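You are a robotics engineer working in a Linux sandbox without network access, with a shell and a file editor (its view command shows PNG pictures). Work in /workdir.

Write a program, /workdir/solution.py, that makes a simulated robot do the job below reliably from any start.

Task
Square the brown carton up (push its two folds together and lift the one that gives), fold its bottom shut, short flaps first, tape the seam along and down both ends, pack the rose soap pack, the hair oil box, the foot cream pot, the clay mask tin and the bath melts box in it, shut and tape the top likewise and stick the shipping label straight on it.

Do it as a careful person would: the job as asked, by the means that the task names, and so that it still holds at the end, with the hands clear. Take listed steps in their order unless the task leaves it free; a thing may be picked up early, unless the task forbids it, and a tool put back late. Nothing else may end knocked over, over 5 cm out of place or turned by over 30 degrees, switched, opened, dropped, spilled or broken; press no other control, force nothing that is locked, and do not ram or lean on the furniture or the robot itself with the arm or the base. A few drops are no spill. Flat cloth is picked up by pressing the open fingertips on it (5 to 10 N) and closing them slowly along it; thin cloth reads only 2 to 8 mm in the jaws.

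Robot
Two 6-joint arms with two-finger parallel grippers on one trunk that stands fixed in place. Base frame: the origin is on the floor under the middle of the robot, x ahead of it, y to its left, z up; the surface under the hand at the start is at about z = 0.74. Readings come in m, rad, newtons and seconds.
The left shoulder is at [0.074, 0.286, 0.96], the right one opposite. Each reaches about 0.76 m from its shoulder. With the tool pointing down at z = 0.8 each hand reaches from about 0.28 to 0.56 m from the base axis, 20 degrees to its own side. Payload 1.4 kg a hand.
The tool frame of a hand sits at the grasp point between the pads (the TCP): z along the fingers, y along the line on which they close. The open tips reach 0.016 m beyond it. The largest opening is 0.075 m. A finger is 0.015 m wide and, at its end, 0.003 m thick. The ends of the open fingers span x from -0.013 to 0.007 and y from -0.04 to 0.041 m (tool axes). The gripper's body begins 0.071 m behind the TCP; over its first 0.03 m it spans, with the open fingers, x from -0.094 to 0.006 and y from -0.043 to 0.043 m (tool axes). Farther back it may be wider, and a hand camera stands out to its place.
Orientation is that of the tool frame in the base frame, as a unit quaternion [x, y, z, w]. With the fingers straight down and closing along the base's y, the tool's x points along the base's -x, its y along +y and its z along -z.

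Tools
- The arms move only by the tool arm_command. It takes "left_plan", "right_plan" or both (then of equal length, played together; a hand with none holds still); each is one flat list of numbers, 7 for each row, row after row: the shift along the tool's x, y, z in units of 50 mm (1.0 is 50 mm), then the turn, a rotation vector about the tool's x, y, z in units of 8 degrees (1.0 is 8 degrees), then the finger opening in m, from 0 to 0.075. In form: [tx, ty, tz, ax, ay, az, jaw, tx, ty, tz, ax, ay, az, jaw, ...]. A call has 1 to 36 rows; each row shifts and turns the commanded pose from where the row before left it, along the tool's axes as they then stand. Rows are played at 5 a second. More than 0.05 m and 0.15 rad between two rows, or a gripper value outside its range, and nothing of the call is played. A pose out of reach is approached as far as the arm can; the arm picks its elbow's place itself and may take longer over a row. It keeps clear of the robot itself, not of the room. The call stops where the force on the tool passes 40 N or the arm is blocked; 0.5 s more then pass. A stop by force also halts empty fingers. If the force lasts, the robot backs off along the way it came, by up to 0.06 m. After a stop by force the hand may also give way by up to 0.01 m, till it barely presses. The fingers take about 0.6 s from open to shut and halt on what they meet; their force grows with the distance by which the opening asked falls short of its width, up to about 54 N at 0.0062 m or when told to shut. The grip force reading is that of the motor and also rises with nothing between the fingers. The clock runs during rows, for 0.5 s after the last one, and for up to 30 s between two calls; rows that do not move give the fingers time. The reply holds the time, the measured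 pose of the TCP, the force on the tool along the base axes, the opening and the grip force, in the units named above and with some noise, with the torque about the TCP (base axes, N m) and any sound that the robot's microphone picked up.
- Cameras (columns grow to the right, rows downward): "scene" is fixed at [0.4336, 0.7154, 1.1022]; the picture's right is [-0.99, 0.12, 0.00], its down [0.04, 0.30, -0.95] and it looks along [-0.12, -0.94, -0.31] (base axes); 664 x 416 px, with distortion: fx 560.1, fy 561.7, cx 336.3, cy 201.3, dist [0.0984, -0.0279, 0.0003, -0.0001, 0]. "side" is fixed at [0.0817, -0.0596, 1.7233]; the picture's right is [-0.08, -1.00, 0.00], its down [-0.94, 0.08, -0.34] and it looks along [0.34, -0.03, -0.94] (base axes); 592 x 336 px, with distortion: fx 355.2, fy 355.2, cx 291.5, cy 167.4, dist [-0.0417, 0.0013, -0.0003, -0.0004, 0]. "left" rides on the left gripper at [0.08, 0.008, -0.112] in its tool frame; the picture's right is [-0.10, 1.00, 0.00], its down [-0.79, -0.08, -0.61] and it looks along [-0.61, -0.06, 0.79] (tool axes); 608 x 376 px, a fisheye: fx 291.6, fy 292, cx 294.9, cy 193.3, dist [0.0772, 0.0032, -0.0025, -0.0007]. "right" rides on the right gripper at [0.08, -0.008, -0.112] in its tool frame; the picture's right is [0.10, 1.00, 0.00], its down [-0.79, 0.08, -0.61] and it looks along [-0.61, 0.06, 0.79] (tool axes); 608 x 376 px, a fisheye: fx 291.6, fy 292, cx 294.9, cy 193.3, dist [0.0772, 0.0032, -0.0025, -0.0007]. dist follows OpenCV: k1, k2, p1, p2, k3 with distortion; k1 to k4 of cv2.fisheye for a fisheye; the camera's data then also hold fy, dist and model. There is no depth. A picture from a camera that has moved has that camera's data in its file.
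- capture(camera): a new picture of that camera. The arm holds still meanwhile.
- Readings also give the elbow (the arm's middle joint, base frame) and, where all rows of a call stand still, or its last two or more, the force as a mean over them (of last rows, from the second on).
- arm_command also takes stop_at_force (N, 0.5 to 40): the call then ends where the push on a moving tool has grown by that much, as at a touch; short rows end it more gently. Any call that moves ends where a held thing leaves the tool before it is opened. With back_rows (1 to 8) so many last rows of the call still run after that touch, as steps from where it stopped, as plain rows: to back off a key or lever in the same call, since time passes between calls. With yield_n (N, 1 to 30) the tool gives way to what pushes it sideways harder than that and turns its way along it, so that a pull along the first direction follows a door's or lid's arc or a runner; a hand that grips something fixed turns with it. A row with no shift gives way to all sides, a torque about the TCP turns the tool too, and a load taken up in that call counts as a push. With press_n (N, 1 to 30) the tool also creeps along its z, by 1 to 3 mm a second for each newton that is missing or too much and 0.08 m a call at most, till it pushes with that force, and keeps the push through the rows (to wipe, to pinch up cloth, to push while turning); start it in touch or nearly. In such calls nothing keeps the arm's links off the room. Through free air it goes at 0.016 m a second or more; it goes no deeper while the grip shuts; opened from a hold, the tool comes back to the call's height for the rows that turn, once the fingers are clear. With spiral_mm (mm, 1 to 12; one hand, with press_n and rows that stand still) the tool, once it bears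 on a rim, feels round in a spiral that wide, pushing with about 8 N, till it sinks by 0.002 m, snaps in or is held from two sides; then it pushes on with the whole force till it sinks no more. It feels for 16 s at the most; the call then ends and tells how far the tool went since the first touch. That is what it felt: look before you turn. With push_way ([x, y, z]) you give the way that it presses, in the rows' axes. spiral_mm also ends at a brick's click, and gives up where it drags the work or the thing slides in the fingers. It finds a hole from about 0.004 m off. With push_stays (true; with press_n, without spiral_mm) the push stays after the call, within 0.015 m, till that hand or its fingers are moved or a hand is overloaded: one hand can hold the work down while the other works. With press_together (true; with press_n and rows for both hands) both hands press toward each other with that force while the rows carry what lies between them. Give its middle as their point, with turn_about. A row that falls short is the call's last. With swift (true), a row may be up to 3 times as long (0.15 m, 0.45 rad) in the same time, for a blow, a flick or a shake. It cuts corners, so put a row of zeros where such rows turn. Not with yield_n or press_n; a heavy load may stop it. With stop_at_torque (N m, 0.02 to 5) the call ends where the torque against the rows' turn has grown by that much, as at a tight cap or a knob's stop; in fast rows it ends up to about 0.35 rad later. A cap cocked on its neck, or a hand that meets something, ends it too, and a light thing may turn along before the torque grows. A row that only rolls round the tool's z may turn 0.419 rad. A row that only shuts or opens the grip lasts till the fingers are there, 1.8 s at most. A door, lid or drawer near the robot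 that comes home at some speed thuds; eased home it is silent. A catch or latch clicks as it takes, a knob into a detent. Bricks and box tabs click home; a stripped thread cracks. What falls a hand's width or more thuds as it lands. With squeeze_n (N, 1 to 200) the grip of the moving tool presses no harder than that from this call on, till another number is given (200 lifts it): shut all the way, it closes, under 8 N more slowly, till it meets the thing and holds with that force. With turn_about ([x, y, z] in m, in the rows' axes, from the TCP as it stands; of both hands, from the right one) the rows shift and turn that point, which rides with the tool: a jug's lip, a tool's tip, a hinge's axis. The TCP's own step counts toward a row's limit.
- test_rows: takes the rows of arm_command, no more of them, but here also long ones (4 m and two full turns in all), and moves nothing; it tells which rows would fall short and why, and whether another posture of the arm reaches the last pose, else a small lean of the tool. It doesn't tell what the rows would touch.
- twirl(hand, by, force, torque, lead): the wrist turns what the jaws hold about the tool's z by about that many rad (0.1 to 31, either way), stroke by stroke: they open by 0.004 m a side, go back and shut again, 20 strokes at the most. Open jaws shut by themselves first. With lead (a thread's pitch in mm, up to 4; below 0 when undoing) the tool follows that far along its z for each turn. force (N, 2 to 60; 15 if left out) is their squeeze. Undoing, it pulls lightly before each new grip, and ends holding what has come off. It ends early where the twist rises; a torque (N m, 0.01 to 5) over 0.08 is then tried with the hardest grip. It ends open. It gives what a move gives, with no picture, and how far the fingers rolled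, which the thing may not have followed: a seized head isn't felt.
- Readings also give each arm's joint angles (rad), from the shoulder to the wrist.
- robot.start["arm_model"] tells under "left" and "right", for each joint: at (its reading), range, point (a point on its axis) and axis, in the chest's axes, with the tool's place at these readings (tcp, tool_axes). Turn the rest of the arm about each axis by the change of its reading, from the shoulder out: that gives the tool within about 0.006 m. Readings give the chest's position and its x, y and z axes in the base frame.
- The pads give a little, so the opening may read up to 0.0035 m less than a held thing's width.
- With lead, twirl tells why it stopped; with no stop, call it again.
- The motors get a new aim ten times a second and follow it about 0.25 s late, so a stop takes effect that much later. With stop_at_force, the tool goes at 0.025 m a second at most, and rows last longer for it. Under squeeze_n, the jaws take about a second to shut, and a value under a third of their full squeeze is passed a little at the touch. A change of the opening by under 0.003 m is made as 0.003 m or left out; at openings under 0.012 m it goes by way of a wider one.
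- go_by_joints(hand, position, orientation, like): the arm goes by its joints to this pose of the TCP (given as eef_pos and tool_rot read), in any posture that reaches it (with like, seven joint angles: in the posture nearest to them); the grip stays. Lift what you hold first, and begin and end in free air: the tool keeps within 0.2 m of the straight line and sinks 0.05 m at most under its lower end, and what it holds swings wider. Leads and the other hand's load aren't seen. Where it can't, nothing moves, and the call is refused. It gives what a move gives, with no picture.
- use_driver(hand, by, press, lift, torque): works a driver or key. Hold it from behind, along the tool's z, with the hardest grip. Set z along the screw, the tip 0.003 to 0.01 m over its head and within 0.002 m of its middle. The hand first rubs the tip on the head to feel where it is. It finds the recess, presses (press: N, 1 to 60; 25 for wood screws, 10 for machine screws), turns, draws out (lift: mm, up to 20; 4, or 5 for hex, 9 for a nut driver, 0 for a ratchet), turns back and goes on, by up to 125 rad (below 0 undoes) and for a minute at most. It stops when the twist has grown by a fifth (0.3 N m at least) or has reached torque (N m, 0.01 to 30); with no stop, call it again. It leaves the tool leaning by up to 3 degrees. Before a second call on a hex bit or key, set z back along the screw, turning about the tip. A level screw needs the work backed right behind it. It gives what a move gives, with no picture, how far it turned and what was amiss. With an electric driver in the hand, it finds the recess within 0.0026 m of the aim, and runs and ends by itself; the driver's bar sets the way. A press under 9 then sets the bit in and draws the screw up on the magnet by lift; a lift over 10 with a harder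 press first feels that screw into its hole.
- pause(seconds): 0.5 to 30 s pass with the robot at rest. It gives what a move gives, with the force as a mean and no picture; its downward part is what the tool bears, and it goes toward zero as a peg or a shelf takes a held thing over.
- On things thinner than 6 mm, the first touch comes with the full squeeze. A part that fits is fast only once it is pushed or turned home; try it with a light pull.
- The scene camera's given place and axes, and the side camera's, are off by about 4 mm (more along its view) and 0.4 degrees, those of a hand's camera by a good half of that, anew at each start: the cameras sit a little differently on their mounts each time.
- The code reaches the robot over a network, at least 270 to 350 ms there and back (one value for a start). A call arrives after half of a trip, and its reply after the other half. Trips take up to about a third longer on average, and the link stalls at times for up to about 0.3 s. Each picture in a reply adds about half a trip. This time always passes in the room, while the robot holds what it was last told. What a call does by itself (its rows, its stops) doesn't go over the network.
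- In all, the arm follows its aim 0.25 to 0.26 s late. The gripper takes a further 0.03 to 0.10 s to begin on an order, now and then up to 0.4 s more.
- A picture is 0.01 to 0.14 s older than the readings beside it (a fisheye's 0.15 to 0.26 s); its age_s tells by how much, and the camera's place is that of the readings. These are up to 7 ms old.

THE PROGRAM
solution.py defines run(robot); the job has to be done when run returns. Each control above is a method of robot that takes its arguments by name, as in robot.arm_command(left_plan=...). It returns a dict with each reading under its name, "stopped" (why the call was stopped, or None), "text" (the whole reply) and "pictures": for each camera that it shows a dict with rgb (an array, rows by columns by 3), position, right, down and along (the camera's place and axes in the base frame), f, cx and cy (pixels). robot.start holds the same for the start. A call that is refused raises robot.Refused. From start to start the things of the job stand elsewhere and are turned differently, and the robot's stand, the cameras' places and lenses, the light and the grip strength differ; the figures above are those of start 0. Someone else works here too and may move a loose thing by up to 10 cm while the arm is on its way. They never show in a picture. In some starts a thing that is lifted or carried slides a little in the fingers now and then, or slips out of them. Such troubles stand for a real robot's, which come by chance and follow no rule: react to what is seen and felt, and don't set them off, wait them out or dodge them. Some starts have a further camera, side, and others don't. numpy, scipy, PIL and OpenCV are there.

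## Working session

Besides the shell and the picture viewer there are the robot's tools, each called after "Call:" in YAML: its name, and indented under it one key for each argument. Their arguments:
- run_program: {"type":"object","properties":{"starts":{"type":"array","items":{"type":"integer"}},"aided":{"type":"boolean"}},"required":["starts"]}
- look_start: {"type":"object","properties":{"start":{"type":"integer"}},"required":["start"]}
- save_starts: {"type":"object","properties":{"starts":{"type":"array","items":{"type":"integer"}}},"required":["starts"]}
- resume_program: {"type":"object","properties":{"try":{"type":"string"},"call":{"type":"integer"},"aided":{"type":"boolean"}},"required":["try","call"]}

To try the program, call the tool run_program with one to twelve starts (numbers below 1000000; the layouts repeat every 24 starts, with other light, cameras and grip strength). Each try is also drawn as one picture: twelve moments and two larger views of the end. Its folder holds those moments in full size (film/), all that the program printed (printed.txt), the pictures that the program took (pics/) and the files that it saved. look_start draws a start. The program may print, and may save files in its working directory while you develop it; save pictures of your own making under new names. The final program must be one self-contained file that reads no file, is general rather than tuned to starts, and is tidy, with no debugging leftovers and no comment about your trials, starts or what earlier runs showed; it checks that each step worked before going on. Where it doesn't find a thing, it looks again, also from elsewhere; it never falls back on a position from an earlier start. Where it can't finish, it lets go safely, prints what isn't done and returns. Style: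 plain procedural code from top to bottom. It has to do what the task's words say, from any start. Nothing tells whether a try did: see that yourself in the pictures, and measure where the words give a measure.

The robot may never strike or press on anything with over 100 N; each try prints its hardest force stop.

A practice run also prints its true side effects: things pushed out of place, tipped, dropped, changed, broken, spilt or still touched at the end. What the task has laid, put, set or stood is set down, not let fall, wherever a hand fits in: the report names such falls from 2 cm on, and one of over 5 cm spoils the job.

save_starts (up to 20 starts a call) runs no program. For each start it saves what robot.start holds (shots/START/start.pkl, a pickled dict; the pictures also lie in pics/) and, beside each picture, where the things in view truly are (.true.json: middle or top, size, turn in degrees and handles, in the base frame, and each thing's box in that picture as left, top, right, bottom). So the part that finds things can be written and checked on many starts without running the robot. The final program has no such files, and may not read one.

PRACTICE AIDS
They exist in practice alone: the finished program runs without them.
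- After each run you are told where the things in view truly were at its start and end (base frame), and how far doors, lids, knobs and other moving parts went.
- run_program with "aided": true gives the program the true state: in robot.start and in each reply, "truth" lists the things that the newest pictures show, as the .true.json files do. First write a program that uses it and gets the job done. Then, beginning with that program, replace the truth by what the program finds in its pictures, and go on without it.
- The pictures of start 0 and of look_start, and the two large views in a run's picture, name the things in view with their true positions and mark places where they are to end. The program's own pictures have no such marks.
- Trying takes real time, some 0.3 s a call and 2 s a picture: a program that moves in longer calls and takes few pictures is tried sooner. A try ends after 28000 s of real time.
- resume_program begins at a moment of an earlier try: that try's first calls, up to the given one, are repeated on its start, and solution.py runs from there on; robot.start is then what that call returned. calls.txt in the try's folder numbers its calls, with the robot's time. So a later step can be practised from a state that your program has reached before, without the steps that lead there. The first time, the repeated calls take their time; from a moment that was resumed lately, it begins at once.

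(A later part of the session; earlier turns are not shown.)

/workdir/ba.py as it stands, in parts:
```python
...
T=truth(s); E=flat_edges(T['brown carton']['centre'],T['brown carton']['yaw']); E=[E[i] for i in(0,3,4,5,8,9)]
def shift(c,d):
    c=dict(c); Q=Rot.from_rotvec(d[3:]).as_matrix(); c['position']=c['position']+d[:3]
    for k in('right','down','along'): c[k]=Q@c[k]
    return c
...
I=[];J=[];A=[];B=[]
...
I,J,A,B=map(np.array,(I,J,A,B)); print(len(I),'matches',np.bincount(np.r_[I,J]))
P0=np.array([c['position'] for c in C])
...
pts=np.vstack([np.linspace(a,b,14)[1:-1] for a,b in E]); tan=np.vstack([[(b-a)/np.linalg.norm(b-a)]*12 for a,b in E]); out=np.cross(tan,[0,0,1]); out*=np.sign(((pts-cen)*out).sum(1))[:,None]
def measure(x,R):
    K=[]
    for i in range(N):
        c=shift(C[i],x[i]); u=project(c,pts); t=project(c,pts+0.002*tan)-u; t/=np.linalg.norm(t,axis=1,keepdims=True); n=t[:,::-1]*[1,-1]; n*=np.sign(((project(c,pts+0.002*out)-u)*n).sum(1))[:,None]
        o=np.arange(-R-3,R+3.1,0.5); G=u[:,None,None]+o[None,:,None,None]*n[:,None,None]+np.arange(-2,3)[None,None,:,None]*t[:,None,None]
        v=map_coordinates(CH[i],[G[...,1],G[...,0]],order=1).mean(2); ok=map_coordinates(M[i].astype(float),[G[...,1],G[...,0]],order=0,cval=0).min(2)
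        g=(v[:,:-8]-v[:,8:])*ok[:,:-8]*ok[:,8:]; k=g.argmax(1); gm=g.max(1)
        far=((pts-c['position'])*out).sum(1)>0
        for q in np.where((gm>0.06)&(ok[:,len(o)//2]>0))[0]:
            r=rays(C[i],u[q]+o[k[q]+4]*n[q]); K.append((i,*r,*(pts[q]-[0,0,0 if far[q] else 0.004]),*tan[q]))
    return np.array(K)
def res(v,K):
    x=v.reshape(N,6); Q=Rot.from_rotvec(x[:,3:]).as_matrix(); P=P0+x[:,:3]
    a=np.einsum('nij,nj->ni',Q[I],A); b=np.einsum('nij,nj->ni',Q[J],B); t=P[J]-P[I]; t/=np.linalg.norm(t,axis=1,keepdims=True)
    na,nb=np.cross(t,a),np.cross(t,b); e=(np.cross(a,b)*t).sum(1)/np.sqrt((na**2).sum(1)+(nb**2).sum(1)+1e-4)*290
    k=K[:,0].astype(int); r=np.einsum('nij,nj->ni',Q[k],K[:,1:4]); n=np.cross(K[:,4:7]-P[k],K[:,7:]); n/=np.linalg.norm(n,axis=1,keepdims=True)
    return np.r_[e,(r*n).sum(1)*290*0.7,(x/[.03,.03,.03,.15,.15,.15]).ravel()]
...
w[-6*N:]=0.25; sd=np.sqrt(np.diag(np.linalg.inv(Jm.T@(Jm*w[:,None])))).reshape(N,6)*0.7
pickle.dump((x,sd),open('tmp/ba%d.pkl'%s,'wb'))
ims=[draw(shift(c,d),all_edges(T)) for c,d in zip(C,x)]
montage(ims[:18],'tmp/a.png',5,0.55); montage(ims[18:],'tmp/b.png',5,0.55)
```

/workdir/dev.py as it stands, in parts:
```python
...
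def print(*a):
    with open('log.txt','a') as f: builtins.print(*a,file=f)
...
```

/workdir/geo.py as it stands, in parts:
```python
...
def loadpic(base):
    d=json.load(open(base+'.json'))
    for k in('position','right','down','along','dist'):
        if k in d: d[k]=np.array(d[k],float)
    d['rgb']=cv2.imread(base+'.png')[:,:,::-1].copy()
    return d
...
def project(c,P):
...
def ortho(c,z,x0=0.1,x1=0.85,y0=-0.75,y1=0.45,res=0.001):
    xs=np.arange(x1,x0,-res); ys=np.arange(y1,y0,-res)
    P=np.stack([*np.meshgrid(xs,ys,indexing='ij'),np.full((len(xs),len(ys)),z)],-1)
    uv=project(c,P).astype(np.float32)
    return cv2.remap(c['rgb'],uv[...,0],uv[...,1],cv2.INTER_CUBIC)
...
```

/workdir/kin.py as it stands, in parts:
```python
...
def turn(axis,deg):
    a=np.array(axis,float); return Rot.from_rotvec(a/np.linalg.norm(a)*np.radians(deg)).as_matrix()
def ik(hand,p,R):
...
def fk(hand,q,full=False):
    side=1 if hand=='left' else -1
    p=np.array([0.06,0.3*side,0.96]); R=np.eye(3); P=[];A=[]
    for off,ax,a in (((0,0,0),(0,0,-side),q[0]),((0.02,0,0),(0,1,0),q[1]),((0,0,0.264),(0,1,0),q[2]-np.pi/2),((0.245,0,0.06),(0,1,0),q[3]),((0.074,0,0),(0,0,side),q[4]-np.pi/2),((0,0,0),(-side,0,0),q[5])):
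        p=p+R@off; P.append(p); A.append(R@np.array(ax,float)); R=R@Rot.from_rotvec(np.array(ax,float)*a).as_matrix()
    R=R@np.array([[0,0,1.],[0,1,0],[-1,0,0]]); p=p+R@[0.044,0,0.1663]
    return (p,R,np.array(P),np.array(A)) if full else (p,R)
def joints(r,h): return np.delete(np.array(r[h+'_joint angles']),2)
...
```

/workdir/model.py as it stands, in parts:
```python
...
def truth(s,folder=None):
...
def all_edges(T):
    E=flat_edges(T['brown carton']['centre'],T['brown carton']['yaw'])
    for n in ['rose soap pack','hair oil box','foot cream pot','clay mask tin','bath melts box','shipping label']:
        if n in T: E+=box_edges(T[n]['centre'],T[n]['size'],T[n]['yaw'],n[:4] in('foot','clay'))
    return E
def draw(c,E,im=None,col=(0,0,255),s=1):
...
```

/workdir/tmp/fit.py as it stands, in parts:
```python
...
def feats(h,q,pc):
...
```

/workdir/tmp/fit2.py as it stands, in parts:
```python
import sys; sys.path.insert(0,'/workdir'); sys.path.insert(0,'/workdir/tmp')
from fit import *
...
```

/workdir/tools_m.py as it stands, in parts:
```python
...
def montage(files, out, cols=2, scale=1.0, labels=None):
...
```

```bash
cd /workdir && cat > ba2.py <<'E'
import re
src=open('/workdir/ba.py').read().split('def res(v,K)')[0].replace("K.append((i,*r,*(pts[q]-[0,0,0 if far[q] else 0.004]),*tan[q]))","K.append((i,*r,*(pts[q]-[0,0,0 if far[q] else 0.004]),*tan[q],q//12,far[q],*out[q]))")
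exec(src)
sys.path.insert(0,'/workdir/tmp'); from fit import feats, joints
np.set_printoptions(precision=1,suppress=True,linewidth=220)
names=['off','base','baser','camt','camr','sag','lash']; SD=np.r_[[3]*6,[15]*3,[1]*2,[2]*3,[0.3]*3,0.1,0.2,0.5,1,1,[0.3]*5]
FF=np.array([np.hstack([feats(h,joints(r,h),c['position'])[0][n] for n in names]) for h,r,c in D]); nt=FF.shape[2]
H=np.array([h=='left' for h,r,c in D]).astype(int)
x,_=pickle.load(open('tmp/ba%d.pkl'%s,'rb'))
def res(v,K):
    x=v[:6*N].reshape(N,6); th=v[6*N:6*N+2*nt].reshape(2,nt); eo=v[6*N+2*nt:].reshape(2,6)
    Q=Rot.from_rotvec(x[:,3:]).as_matrix(); P=P0+x[:,:3]
    a=np.einsum('nij,nj->ni',Q[I],A); b=np.einsum('nij,nj->ni',Q[J],B); t=P[J]-P[I]; t/=np.linalg.norm(t,axis=1,keepdims=True)
    na,nb=np.cross(t,a),np.cross(t,b); e=(np.cross(a,b)*t).sum(1)/np.sqrt((na**2).sum(1)+(nb**2).sum(1)+1e-4)*290
    k=K[:,0].astype(int); r=np.einsum('nij,nj->ni',Q[k],K[:,1:4]); X=K[:,4:7]+K[:,12:15]*eo[K[:,11].astype(int),K[:,10].astype(int)][:,None]*0.001
    n=np.cross(X-P[k],K[:,7:10]); n/=np.linalg.norm(n,axis=1,keepdims=True)
    d=x-np.einsum('nij,nj->ni',FF,th[H])
    return np.r_[e,(r*n).sum(1)*290*0.7,(d/[.001,.001,.001,.003,.003,.003]).ravel()*0.5,(th/SD).ravel()*0.5,eo.ravel()/5*0.5]
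v=np.r_[x.ravel(),np.zeros(2*nt+12)]; K=measure(x,3)
sub=np.random.default_rng(0).random(len(I))<0.4; I,J,A,B=I[sub],J[sub],A[sub],B[sub]
for it in range(6):
    r=res(v,K); Jm=np.array([(res(v+1e-6*e,K)-r)/1e-6 for e in np.eye(len(v))]).T; w=1/(1+(r/0.5)**2)
    if it==0: w[len(I)+len(K):]=1
    w[-2*nt-12:]=1
    v=v-np.linalg.solve(Jm.T@(Jm*w[:,None]),Jm.T@(r*w))
x=v[:6*N].reshape(N,6); th=v[6*N:6*N+2*nt].reshape(2,nt); d=(x-np.einsum('nij,nj->ni',FF,th[H]))*([1000]*3+[57.3]*3)
print(np.median(np.abs(r[:len(I)])),np.median(np.abs(r[len(I):len(I)+len(K)]))); print(th); print('edge near/far',v[-12:].reshape(2,6)); print(np.linalg.norm(d[:,:3],axis=1)); print(np.linalg.norm(d[:,3:],axis=1))
pickle.dump((x,th),open('tmp/bb%d.pkl'%s,'wb'))
E
for s in 0 6 3; do python3 ba2.py $s | tail -n +3; done
```

```text
 1194  980  721  667  456  660  666  444]
0.22871091813202704 0.22792149406693044
[[ 0.3  0.3  0.3  3.   1.4 -0.8  9.   4.6 -3.1  0.2 -1.3 -2.5  0.   1.6  0.3 -0.1 -0.   0.  -0.   0.3  0.5  0.1  0.   0.   0.1  0.1  0.1]
 [ 0.5 -0.1  0.3  4.5  1.3  1.3 15.8  7.2  0.9  0.1 -0.5 -0.1  1.4  0.7 -0.1 -0.2 -0.1  0.   0.   0.4  0.1  0.1 -0.   0.   0.2 -0.1  0. ]]
edge near/far [[ 5.5  2.3 -3.5  1.6  4.5  4.7]
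 [ 4.4  2.8 -2.7  2.   3.9  5.2]]
[1.3 1.  0.6 1.3 1.2 1.1 0.7 0.5 2.  1.3 0.4 1.4 1.1 1.4 0.7 0.9 0.5 1.  1.3 1.1 5.1 2.4 1.7 5.2 2.9 0.5 0.2 0.3 0.9 1.2 1.4 1.1 0.6 1.1 1.3 2. ]
[0.1 0.1 0.2 0.2 0.2 0.1 0.4 0.1 0.4 0.3 0.2 0.1 0.2 0.4 0.2 0.2 0.4 0.2 0.1 0.2 0.9 0.4 0.3 1.5 0.3 0.1 0.1 0.3 0.1 0.1 0.2 0.2 0.  0.1 0.2 0.5]
  586  386 1223  900  408  375 1188  291]
0.19081238779607707 0.21911620213244493
[[ -1.1   0.4  -0.3  -3.   -2.7   1.8 -12.5   1.    7.7   0.1  -0.5  -0.7   1.9   2.3   0.    0.3  -0.1   0.    0.1   0.3   0.4   0.1   0.   -0.   -0.5   0.2   0.1]
 [ -0.4   0.1   0.6  -0.2  -2.    3.1   7.1   9.2   3.7   0.3  -0.7  -0.1   0.5  -1.3   0.   -0.   -0.1   0.    0.    0.5   0.2   0.1   0.    0.    0.    0.2   0.1]]
edge near/far [[ 3.6 -0.1 -0.7  0.   0.   3.5]
 [ 2.6  0.7 -2.4  3.1  4.3  3.4]]
[1.1 0.8 1.7 0.5 0.6 0.4 2.7 4.9 1.3 0.8 0.9 1.2 0.5 0.4 0.6 0.5 0.6 2.  3.1 1.6 0.5 1.6 1.1 0.8 1.2 0.7 1.7 1.3 0.8 1.7 0.5 1.2 0.4 0.9 0.5 0.8]
[0.2 0.3 0.1 0.1 0.1 0.1 1.1 0.1 0.2 0.3 0.2 0.1 0.2 0.5 0.2 0.2 0.1 0.2 0.4 0.1 0.1 0.1 0.3 0.  0.2 0.1 0.  0.2 0.1 0.1 0.3 0.1 0.3 0.3 0.  0.3]
  188 1058  952  740 1164  266  988  291]
0.22104906435362628 0.22389364797694702
[[ -0.1  -0.2   0.1  -3.7  -0.5  -1.3 -15.2   4.5   3.1   0.1  -0.4  -0.9  -0.4   0.    0.1   0.    0.    0.    0.    0.2   0.4   0.1  -0.    0.    0.1   0.2   0. ]
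 [  0.5  -0.3  -0.3   0.3   1.8  -0.1  -0.1   1.9   0.7   0.3  -0.5  -0.6   2.1  -0.6  -0.1   0.2  -0.1   0.    0.1   0.2   0.9   0.2  -0.   -0.    0.    0.1   0.2]]
edge near/far [[ 0.   0.   0.3  1.1  3.6  5.1]
 [ 4.7  3.3 -5.1  1.6  3.3  6.3]]
[2.3 0.5 1.3 0.7 1.3 0.9 1.4 0.7 1.2 0.4 1.4 1.  1.7 1.  0.6 0.2 1.1 1.7 0.8 0.4 0.8 1.1 1.4 0.6 1.3 0.3 1.7 1.  0.6 0.5 2.3 1.6 1.1 0.7 0.6 1.1]
[0.3 0.2 0.2 0.2 0.1 0.1 0.5 0.1 0.3 0.1 0.2 0.2 0.2 0.3 0.1 0.3 0.2 0.1 0.1 0.2 0.2 0.2 0.3 0.2 0.1 0.2 0.2 0.3 0.2 0.1 0.2 0.2 0.2 0.2 0.2 0. ]
```

```bash
cd /workdir && cat > tmp/v.py <<'E'
import sys; sys.path.insert(0,'/workdir'); sys.path.insert(0,'/workdir/tmp')
from fit import *
names=['off','base','baser','camt','camr','sag','lash']
for s in(0,3,6):
    r=pickle.load(open('shots/%d/start.pkl'%s,'rb')); x,th=pickle.load(open('tmp/bb%d.pkl'%s,'rb'))
    for k,h in enumerate(('right','left')):
        F,_=feats(h,joints(r,h),np.array(r[h+'_eef_pos'])); F['camt']*=0;F['camr']*=0
        e=np.hstack([F[n] for n in names])@th[k]; print(s,h,e[:3]*1000,np.degrees(e[3:]),r[h+'_eef_pos'])
E
python3 tmp/v.py
```

```text
0 right [-2.5 -1.9  2.6] [-2.1  1.7  1.1] [0.3332, -0.2134, 0.9555]
0 left [ 2.1 21.   0.9] [4.5 2.1 0.8] [0.272, 0.0387, 0.9557]
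3 right [-3.9 14.1  2.5] [ 2.8 -3.   1.2] [0.258, -0.0876, 1.0078]
3 left [-3.4  2.7  3.5] [ 1.4  0.8 -0.6] [0.2505, 0.4693, 1.0146]
6 right [-3.7  9.6  6.2] [ 3.3 -0.9 -2.8] [0.3055, -0.1347, 1.0146]
6 left [7.7 1.8 2.3] [-1.9 -1.3  3.5] [0.2688, 0.4503, 0.9545]
```

Call:
save_starts:
  starts: [24,25,26,27,28,29,30,31,32,33,34,35,36,37,38,39,40,41,42,43]

```text
shots/24: start.pkl, pics/000_scene.true.json, pics/000_right.true.json, pics/000_left.true.json, pics/000_side.true.json
shots/25: start.pkl, pics/000_scene.true.json, pics/000_right.true.json, pics/000_left.true.json, pics/000_side.true.json
shots/26: start.pkl, pics/000_scene.true.json, pics/000_right.true.json, pics/000_left.true.json, pics/000_side.true.json
shots/27: start.pkl, pics/000_scene.true.json, pics/000_right.true.json, pics/000_left.true.json, pics/000_side.true.json
shots/28: start.pkl, pics/000_scene.true.json, pics/000_right.true.json, pics/000_left.true.json, pics/000_side.true.json
shots/29: start.pkl, pics/000_scene.true.json, pics/000_right.true.json, pics/000_left.true.json, pics/000_side.true.json
shots/30: start.pkl, pics/000_scene.true.json, pics/000_right.true.json, pics/000_left.true.json, pics/000_side.true.json
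shots/31: start.pkl, pics/000_scene.true.json, pics/000_right.true.json, pics/000_left.true.json, pics/000_side.true.json
shots/32: start.pkl, pics/000_scene.true.json, pics/000_right.true.json, pics/000_left.true.json, pics/000_side.true.json
shots/33: start.pkl, pics/000_scene.true.json, pics/000_right.true.json, pics/000_left.true.json, pics/000_side.true.json
shots/34: start.pkl, pics/000_scene.true.json, pics/000_right.true.json, pics/000_left.true.json, pics/000_side.true.json
shots/35: start.pkl, pics/000_scene.true.json, pics/000_right.true.json, pics/000_left.true.json, pics/000_side.true.json
shots/36: start.pkl, pics/000_scene.true.json, pics/000_right.true.json, pics/000_left.true.json, pics/000_side.true.json
shots/37: start.pkl, pics/000_scene.true.json, pics/000_right.true.json, pics/000_left.true.json, pics/000_side.true.json
shots/38: start.pkl, pics/000_scene.true.json, pics/000_right.true.json, pics/000_left.true.json, pics/000_side.true.json
shots/39: start.pkl, pics/000_scene.true.json, pics/000_right.true.json, pics/000_left.true.json, pics/000_side.true.json
shots/40: start.pkl, pics/000_scene.true.json, pics/000_right.true.json, pics/000_left.true.json, pics/000_side.true.json
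shots/41: start.pkl, pics/000_scene.true.json, pics/000_right.true.json, pics/000_left.true.json, pics/000_side.true.json
shots/42: start.pkl, pics/000_scene.true.json, pics/000_right.true.json, pics/000_left.true.json, pics/000_side.true.json
shots/43: start.pkl, pics/000_scene.true.json, pics/000_right.true.json, pics/000_left.true.json, pics/000_side.true.json
```

```bash
cd /workdir && cat > cal.py <<'E'
import numpy as np, pickle
from kin import *
SAG=np.array([0,0,0,0.3,0.4,0.1])
def gravity(h,q):
    p,R,P,A=fk(h,q,True)
    ms=[(1,(P[1]+P[2])/2,1.4),(2,(P[2]+P[3])/2,1.0),(3,(P[3]+P[4])/2,0.45),(4,P[4],0.4),(5,p+R@[-0.03,0,-0.09],0.7)]
    return np.array([sum(np.cross(c-P[j],[0,0,-9.81*m])@A[j] for k,c,m in ms if k>=j) for j in range(6)])
CAL={}
def load(s):
    x,th=pickle.load(open('/workdir/tmp/bb%d.pkl'%s,'rb')); CAL['right'],CAL['left']=th
def true_of(h,q):
    t=CAL[h]; tau=gravity(h,q)
    dq=t[:6]+np.r_[0,t[17:22]*tau[1:]+t[22:27]*np.tanh(tau[1:]/0.05)]
    p,R=fk(h,q+np.radians(dq)); b=np.array([0.06,0.3 if h=='left' else -0.3,0.96]); Q=Rot.from_rotvec(np.radians([t[9],t[10],0])).as_matrix()
    return b+Q@(p-b)+t[6:9]/1000,Q@R
def to_true(h,p,R):
    q,_=ik(h,p,R); p0,R0=fk(h,q); p1,R1=true_of(h,q)
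    return p+p1-p0,R1@R0.T@R
def to_read(h,p,R):
    a,A=np.array(p,float),R
    for _ in range(4):
        b,B=to_true(h,a,A); a=a+p-b; A=R@B.T@A
    return a,A
MOUNT={'left':(np.array([0.08,0.008,-0.112]),np.array([[-0.10,1.00,0.00],[-0.79,-0.08,-0.61],[-0.61,-0.06,0.79]]))}
def fixcam(h,c,p,R):
    P,Q=to_true(h,p,R); t=CAL[h]; c=dict(c); M=Q@Rot.from_rotvec(np.radians(t[14:17])).as_matrix()@R.T
    c['position']=P+Q@(R.T@(c['position']-p)+t[11:14]/1000)
    for k in('right','down','along'): c[k]=M@c[k]
    return c
def mount(h):
    r=pickle.load(open('/workdir/shots/3/start.pkl','rb')); c=r['pictures'][h]; R=Rot.from_quat(r[h+'_tool_rot']).as_matrix()
    return R.T@(c['position']-r[h+'_eef_pos']),np.array([c['right'],c['down'],c['along']])@R
MNT={h:mount(h) for h in('left','right')}
def fixpic(h,c):
    t,M=MNT[h]; R=Rot.from_matrix(np.array([c['right'],c['down'],c['along']]).T@M).as_matrix()
    return fixcam(h,c,c['position']-R@t,R)
E
cat > gunm.py <<'E'
import numpy as np
def circ(c,r,z,n=24): return [np.array([c[0]+r*np.cos(t),c[1]+r*np.sin(t),z]) for t in np.linspace(0,2*np.pi,n+1)]
def poly(p): return list(zip(p,p[1:]))
def boxe(x,y,z):
    E=[]
    for a in x:
        for b in y: E.append((np.array([a,b,z[0]]),np.array([a,b,z[1]])))
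    for a in x:
        for c in z: E.append((np.array([a,y[0],c]),np.array([a,y[1],c])))
    for b in y:
        for c in z: E.append((np.array([x[0],b,c]),np.array([x[1],b,c])))
    return E
E
cat > tmp/v.py <<'E'
import sys; sys.path.insert(0,'/workdir')
from cal import *; from geo import *; from model import *; from tools_m import montage
load(3); ims=[]
for n,box in (('003',(200,0,480,210)),('008',(240,0,520,210)),('013',(20,40,400,230)),('040',(40,30,420,220)),('022',(200,100,580,290)),('031',(190,80,600,270)),('026',(220,0,480,310)),('045',(60,0,280,140))):
    c=fixpic('right',loadpic('runs/004_start3/pics/%s_right'%n)); im=c['rgb'][box[1]:box[3],box[0]:box[2],::-1]
    im=np.clip(255*(im/255.)**0.6,0,255).astype(np.uint8); im=cv2.resize(im,None,fx=2,fy=2,interpolation=cv2.INTER_CUBIC)
    for x in range(box[0]//20*20+20,box[2],20): cv2.putText(im,str(x),((x-box[0])*2-10,im.shape[0]-3),0,0.3,(0,0,255)); cv2.line(im,((x-box[0])*2,im.shape[0]-20),((x-box[0])*2,im.shape[0]-12),(0,0,255))
    for y in range(box[1]//20*20+20,box[3],20): cv2.putText(im,str(y),(8,(y-box[1])*2+3),0,0.3,(0,0,255)); cv2.line(im,(0,(y-box[1])*2),(6,(y-box[1])*2),(0,0,255))
    ims.append(im)
    o=ortho(c,0.795,0.2,0.6,-0.56,-0.34,0.0005); cv2.imwrite('tmp/o%s.png'%n,np.clip(255*(o[:,:,::-1]/255.)**0.6,0,255).astype(np.uint8))
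montage(ims[:6],'tmp/a.png',2,1)
montage(['tmp/o%s.png'%n for n in('003','013','026','040')],'tmp/b.png',4,1)
E
python3 tmp/v.py
```

```text
(no output)
```

View /workdir/tmp/a.png

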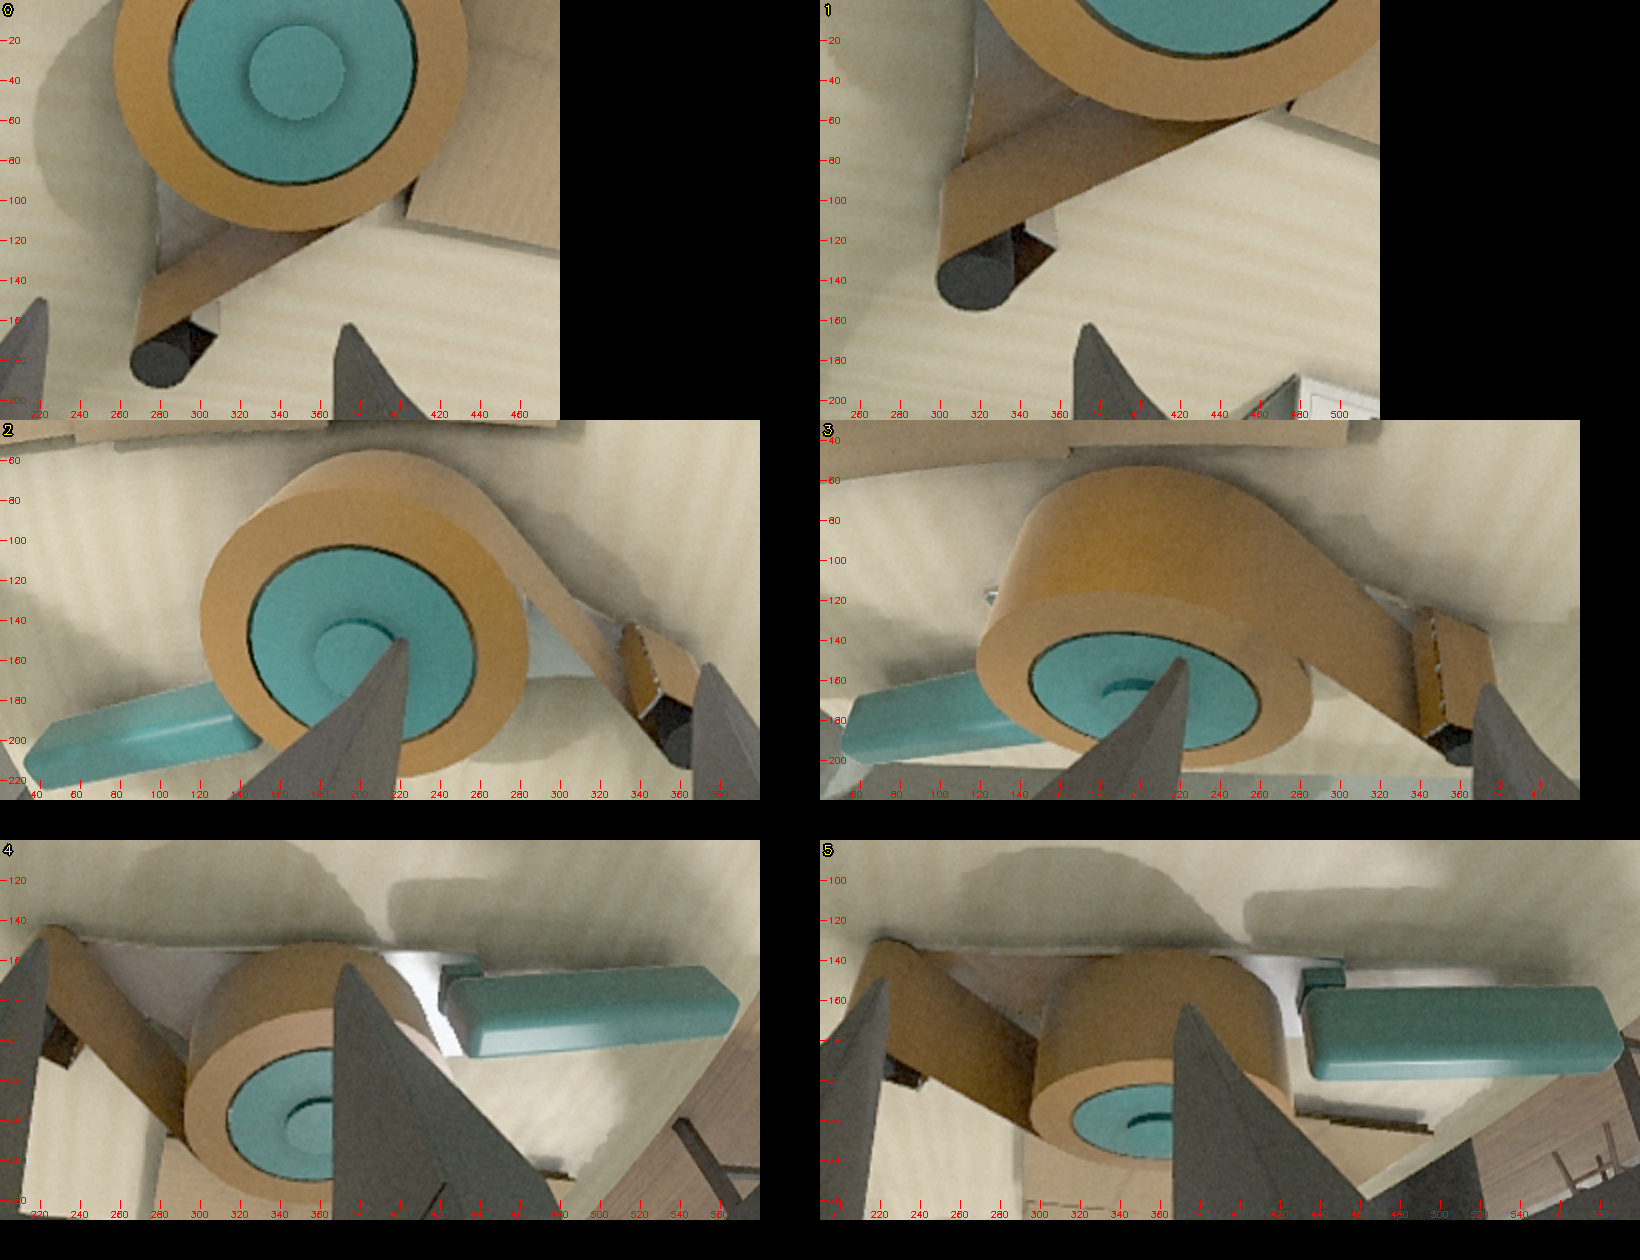

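View /workdir/tmp/b.png

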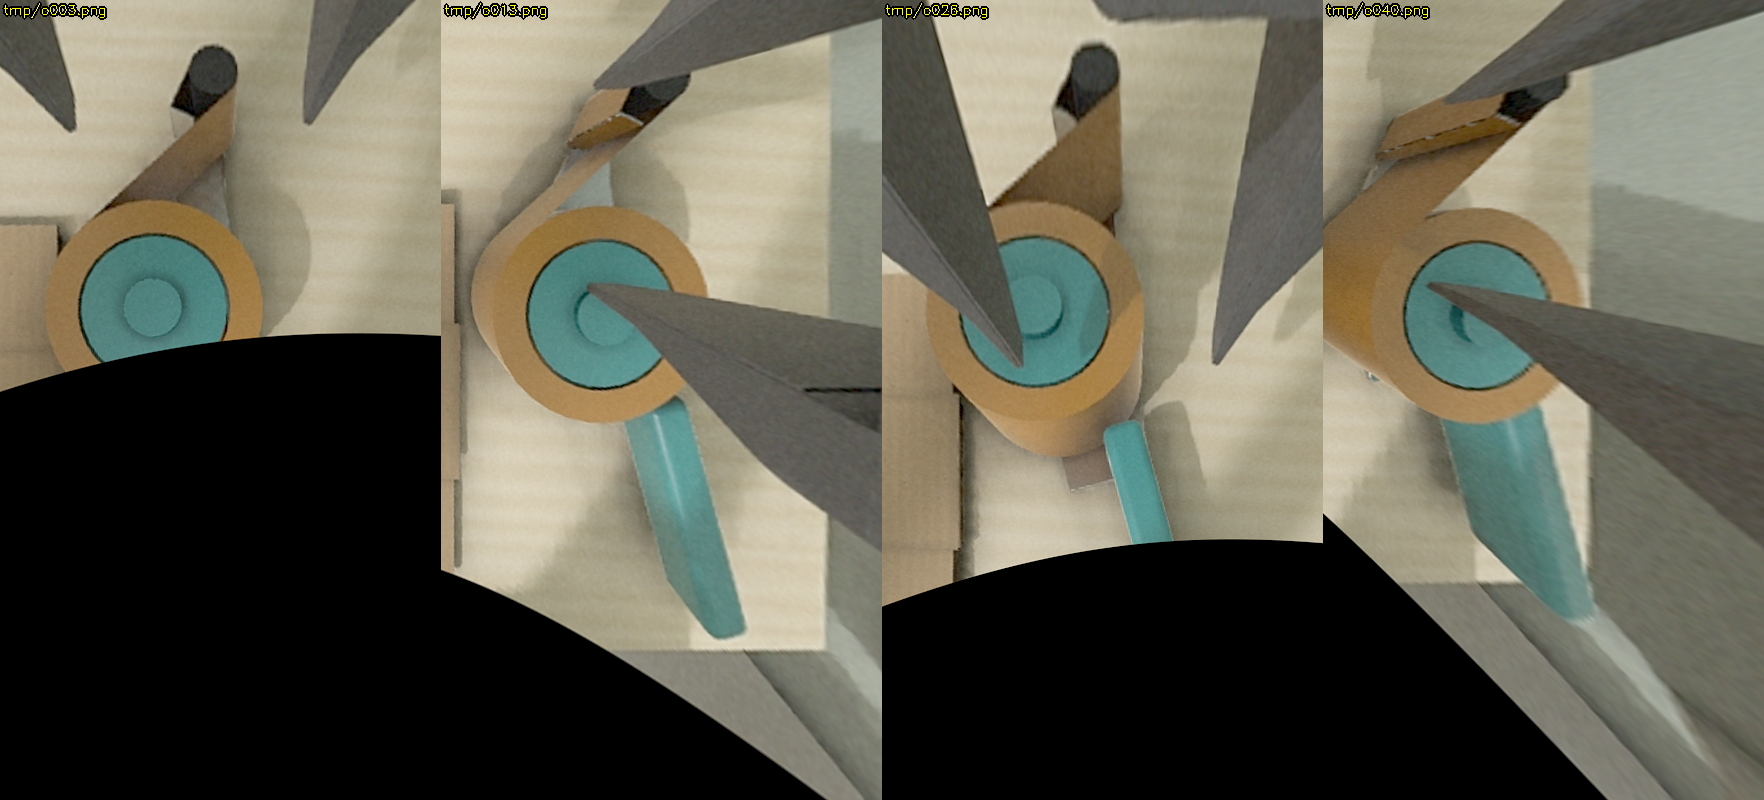

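```bash
cd /workdir && cat > tmp/v.py <<'E'
import sys; sys.path.insert(0,'/workdir')
from geo import *; from model import *; from tools_m import montage
ims=[]
for s in range(24):
    c=loadpic('shots/%d/pics/000_side'%s); res=0.004
    o=ortho(c,0.745,0.0,0.95,-0.8,0.45,res)[:,:,::-1].copy(); px=lambda x,y:(int((0.45-y)/res),int((0.95-x)/res))
    for a,b in all_edges(truth(s)): cv2.line(o,px(*a[:2]),px(*b[:2]),(0,0,255),1)
    for y in(0.3,-0.3): cv2.circle(o,px(0.06,y),int(0.56/res),(255,0,0),1)
    ims.append(o)
montage(ims,'tmp/a.png',6,1)
E
python3 tmp/v.py
```

```text
(no output)
```

View /workdir/tmp/a.png

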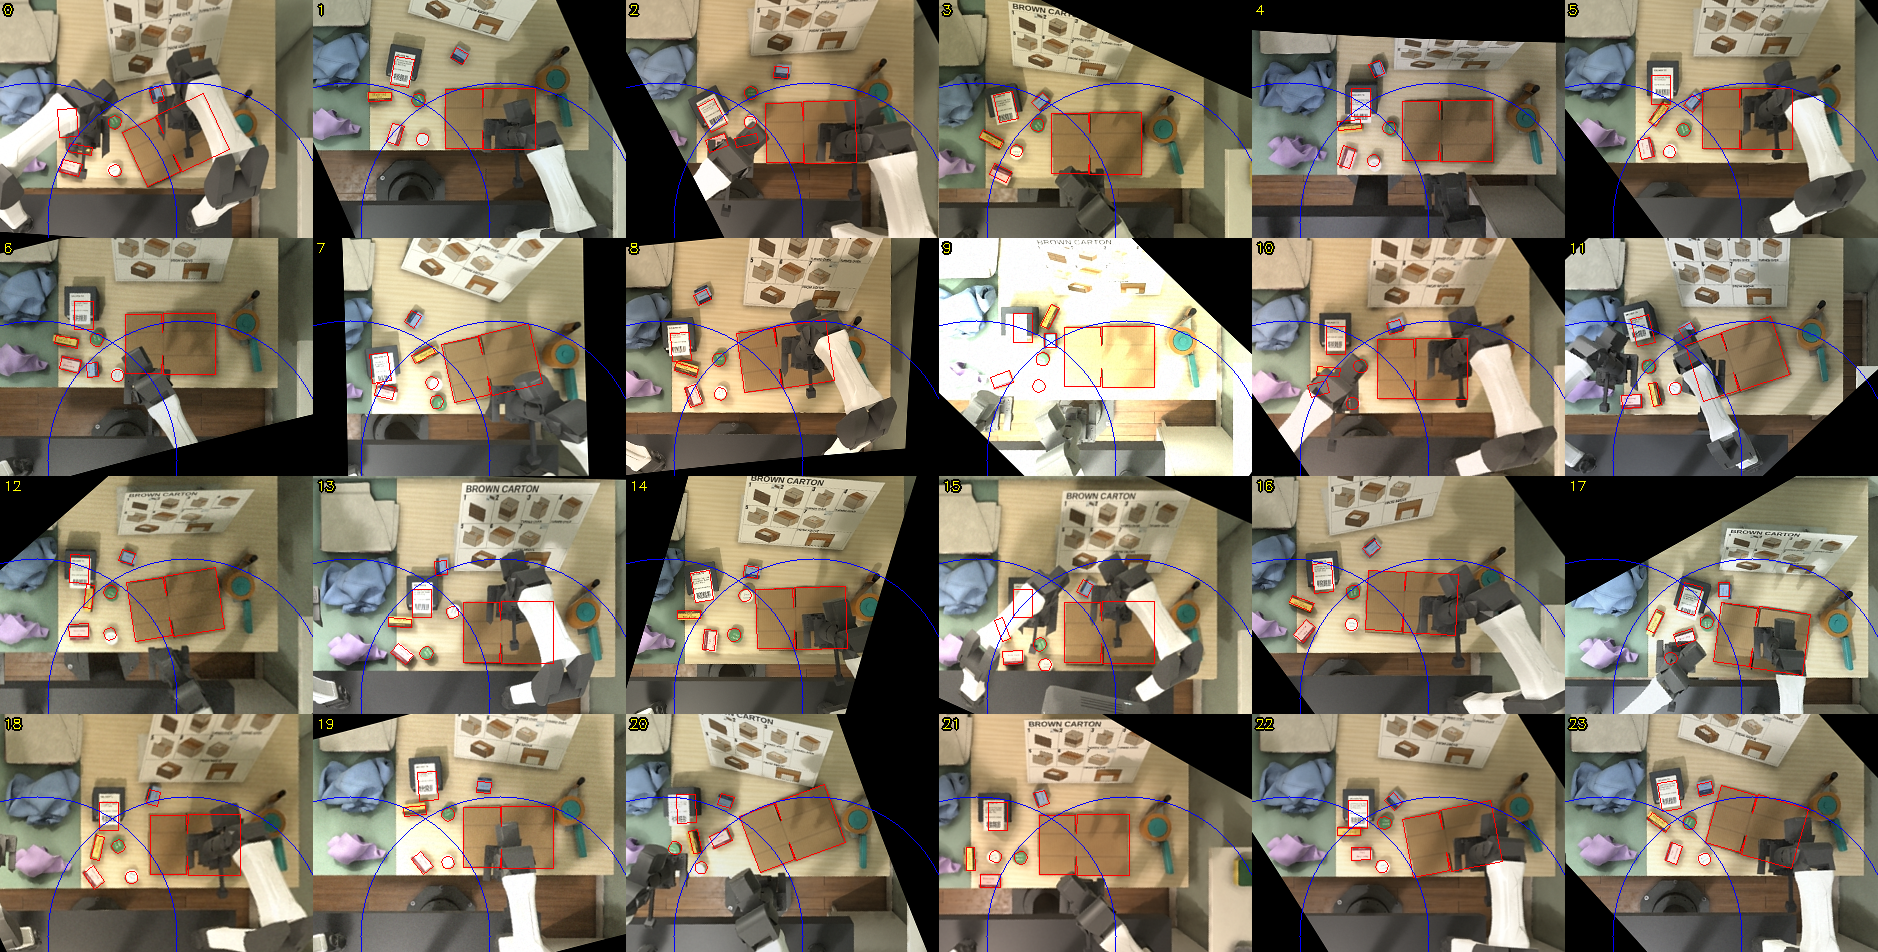

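```bash
cd /workdir && cat >> gunm.py <<'E'
def gun_edges():
    E=[]
    for z in(-0.024,0.024): E+=poly(circ((0,0),0.012,z,12))+poly(circ((-0.108,0.0594),0.054,z))
    E+=poly(circ((-0.108,0.0594),0.038,0.024))
    E+=boxe((-0.292,-0.166),(0.030,0.052),(-0.017,0.017))
    E+=[(np.array([-0.012,0.0245,-0.025]),np.array([-0.012,0.0245,0.025]))]
    return E
def place(E,p,R): return [(p+R@a,p+R@b) for a,b in E]
E
cat > tmp/v.py <<'E'
import sys; sys.path.insert(0,'/workdir')
from cal import *; from geo import *; from model import *; from gunm import *; from tools_m import montage
load(3); ims=[]
E=place(gun_edges(),np.array([0.565,-0.4465,0.769]),turn([0,0,1],15))
for n,box in (('013',(20,40,400,230)),('040',(40,30,420,220)),('022',(200,100,580,290)),('031',(210,80,600,270)),('026',(220,0,600,200))):
    c=fixpic('right',loadpic('runs/004_start3/pics/%s_right'%n)); im=draw(c,E,s=2)[box[1]*2:box[3]*2,box[0]*2:box[2]*2]
    ims.append(im)
c=loadpic('shots/3/pics/000_side'); u=project(c,E[0][0]).astype(int); ims.append(draw(c,E,s=3)[(u[1]-110)*3:(u[1]+20)*3,max(0,u[0]-80)*3:(u[0]+80)*3])
montage(ims,'tmp/a.png',2,1)
E
python3 tmp/v.py
```

```text
(no output)
```

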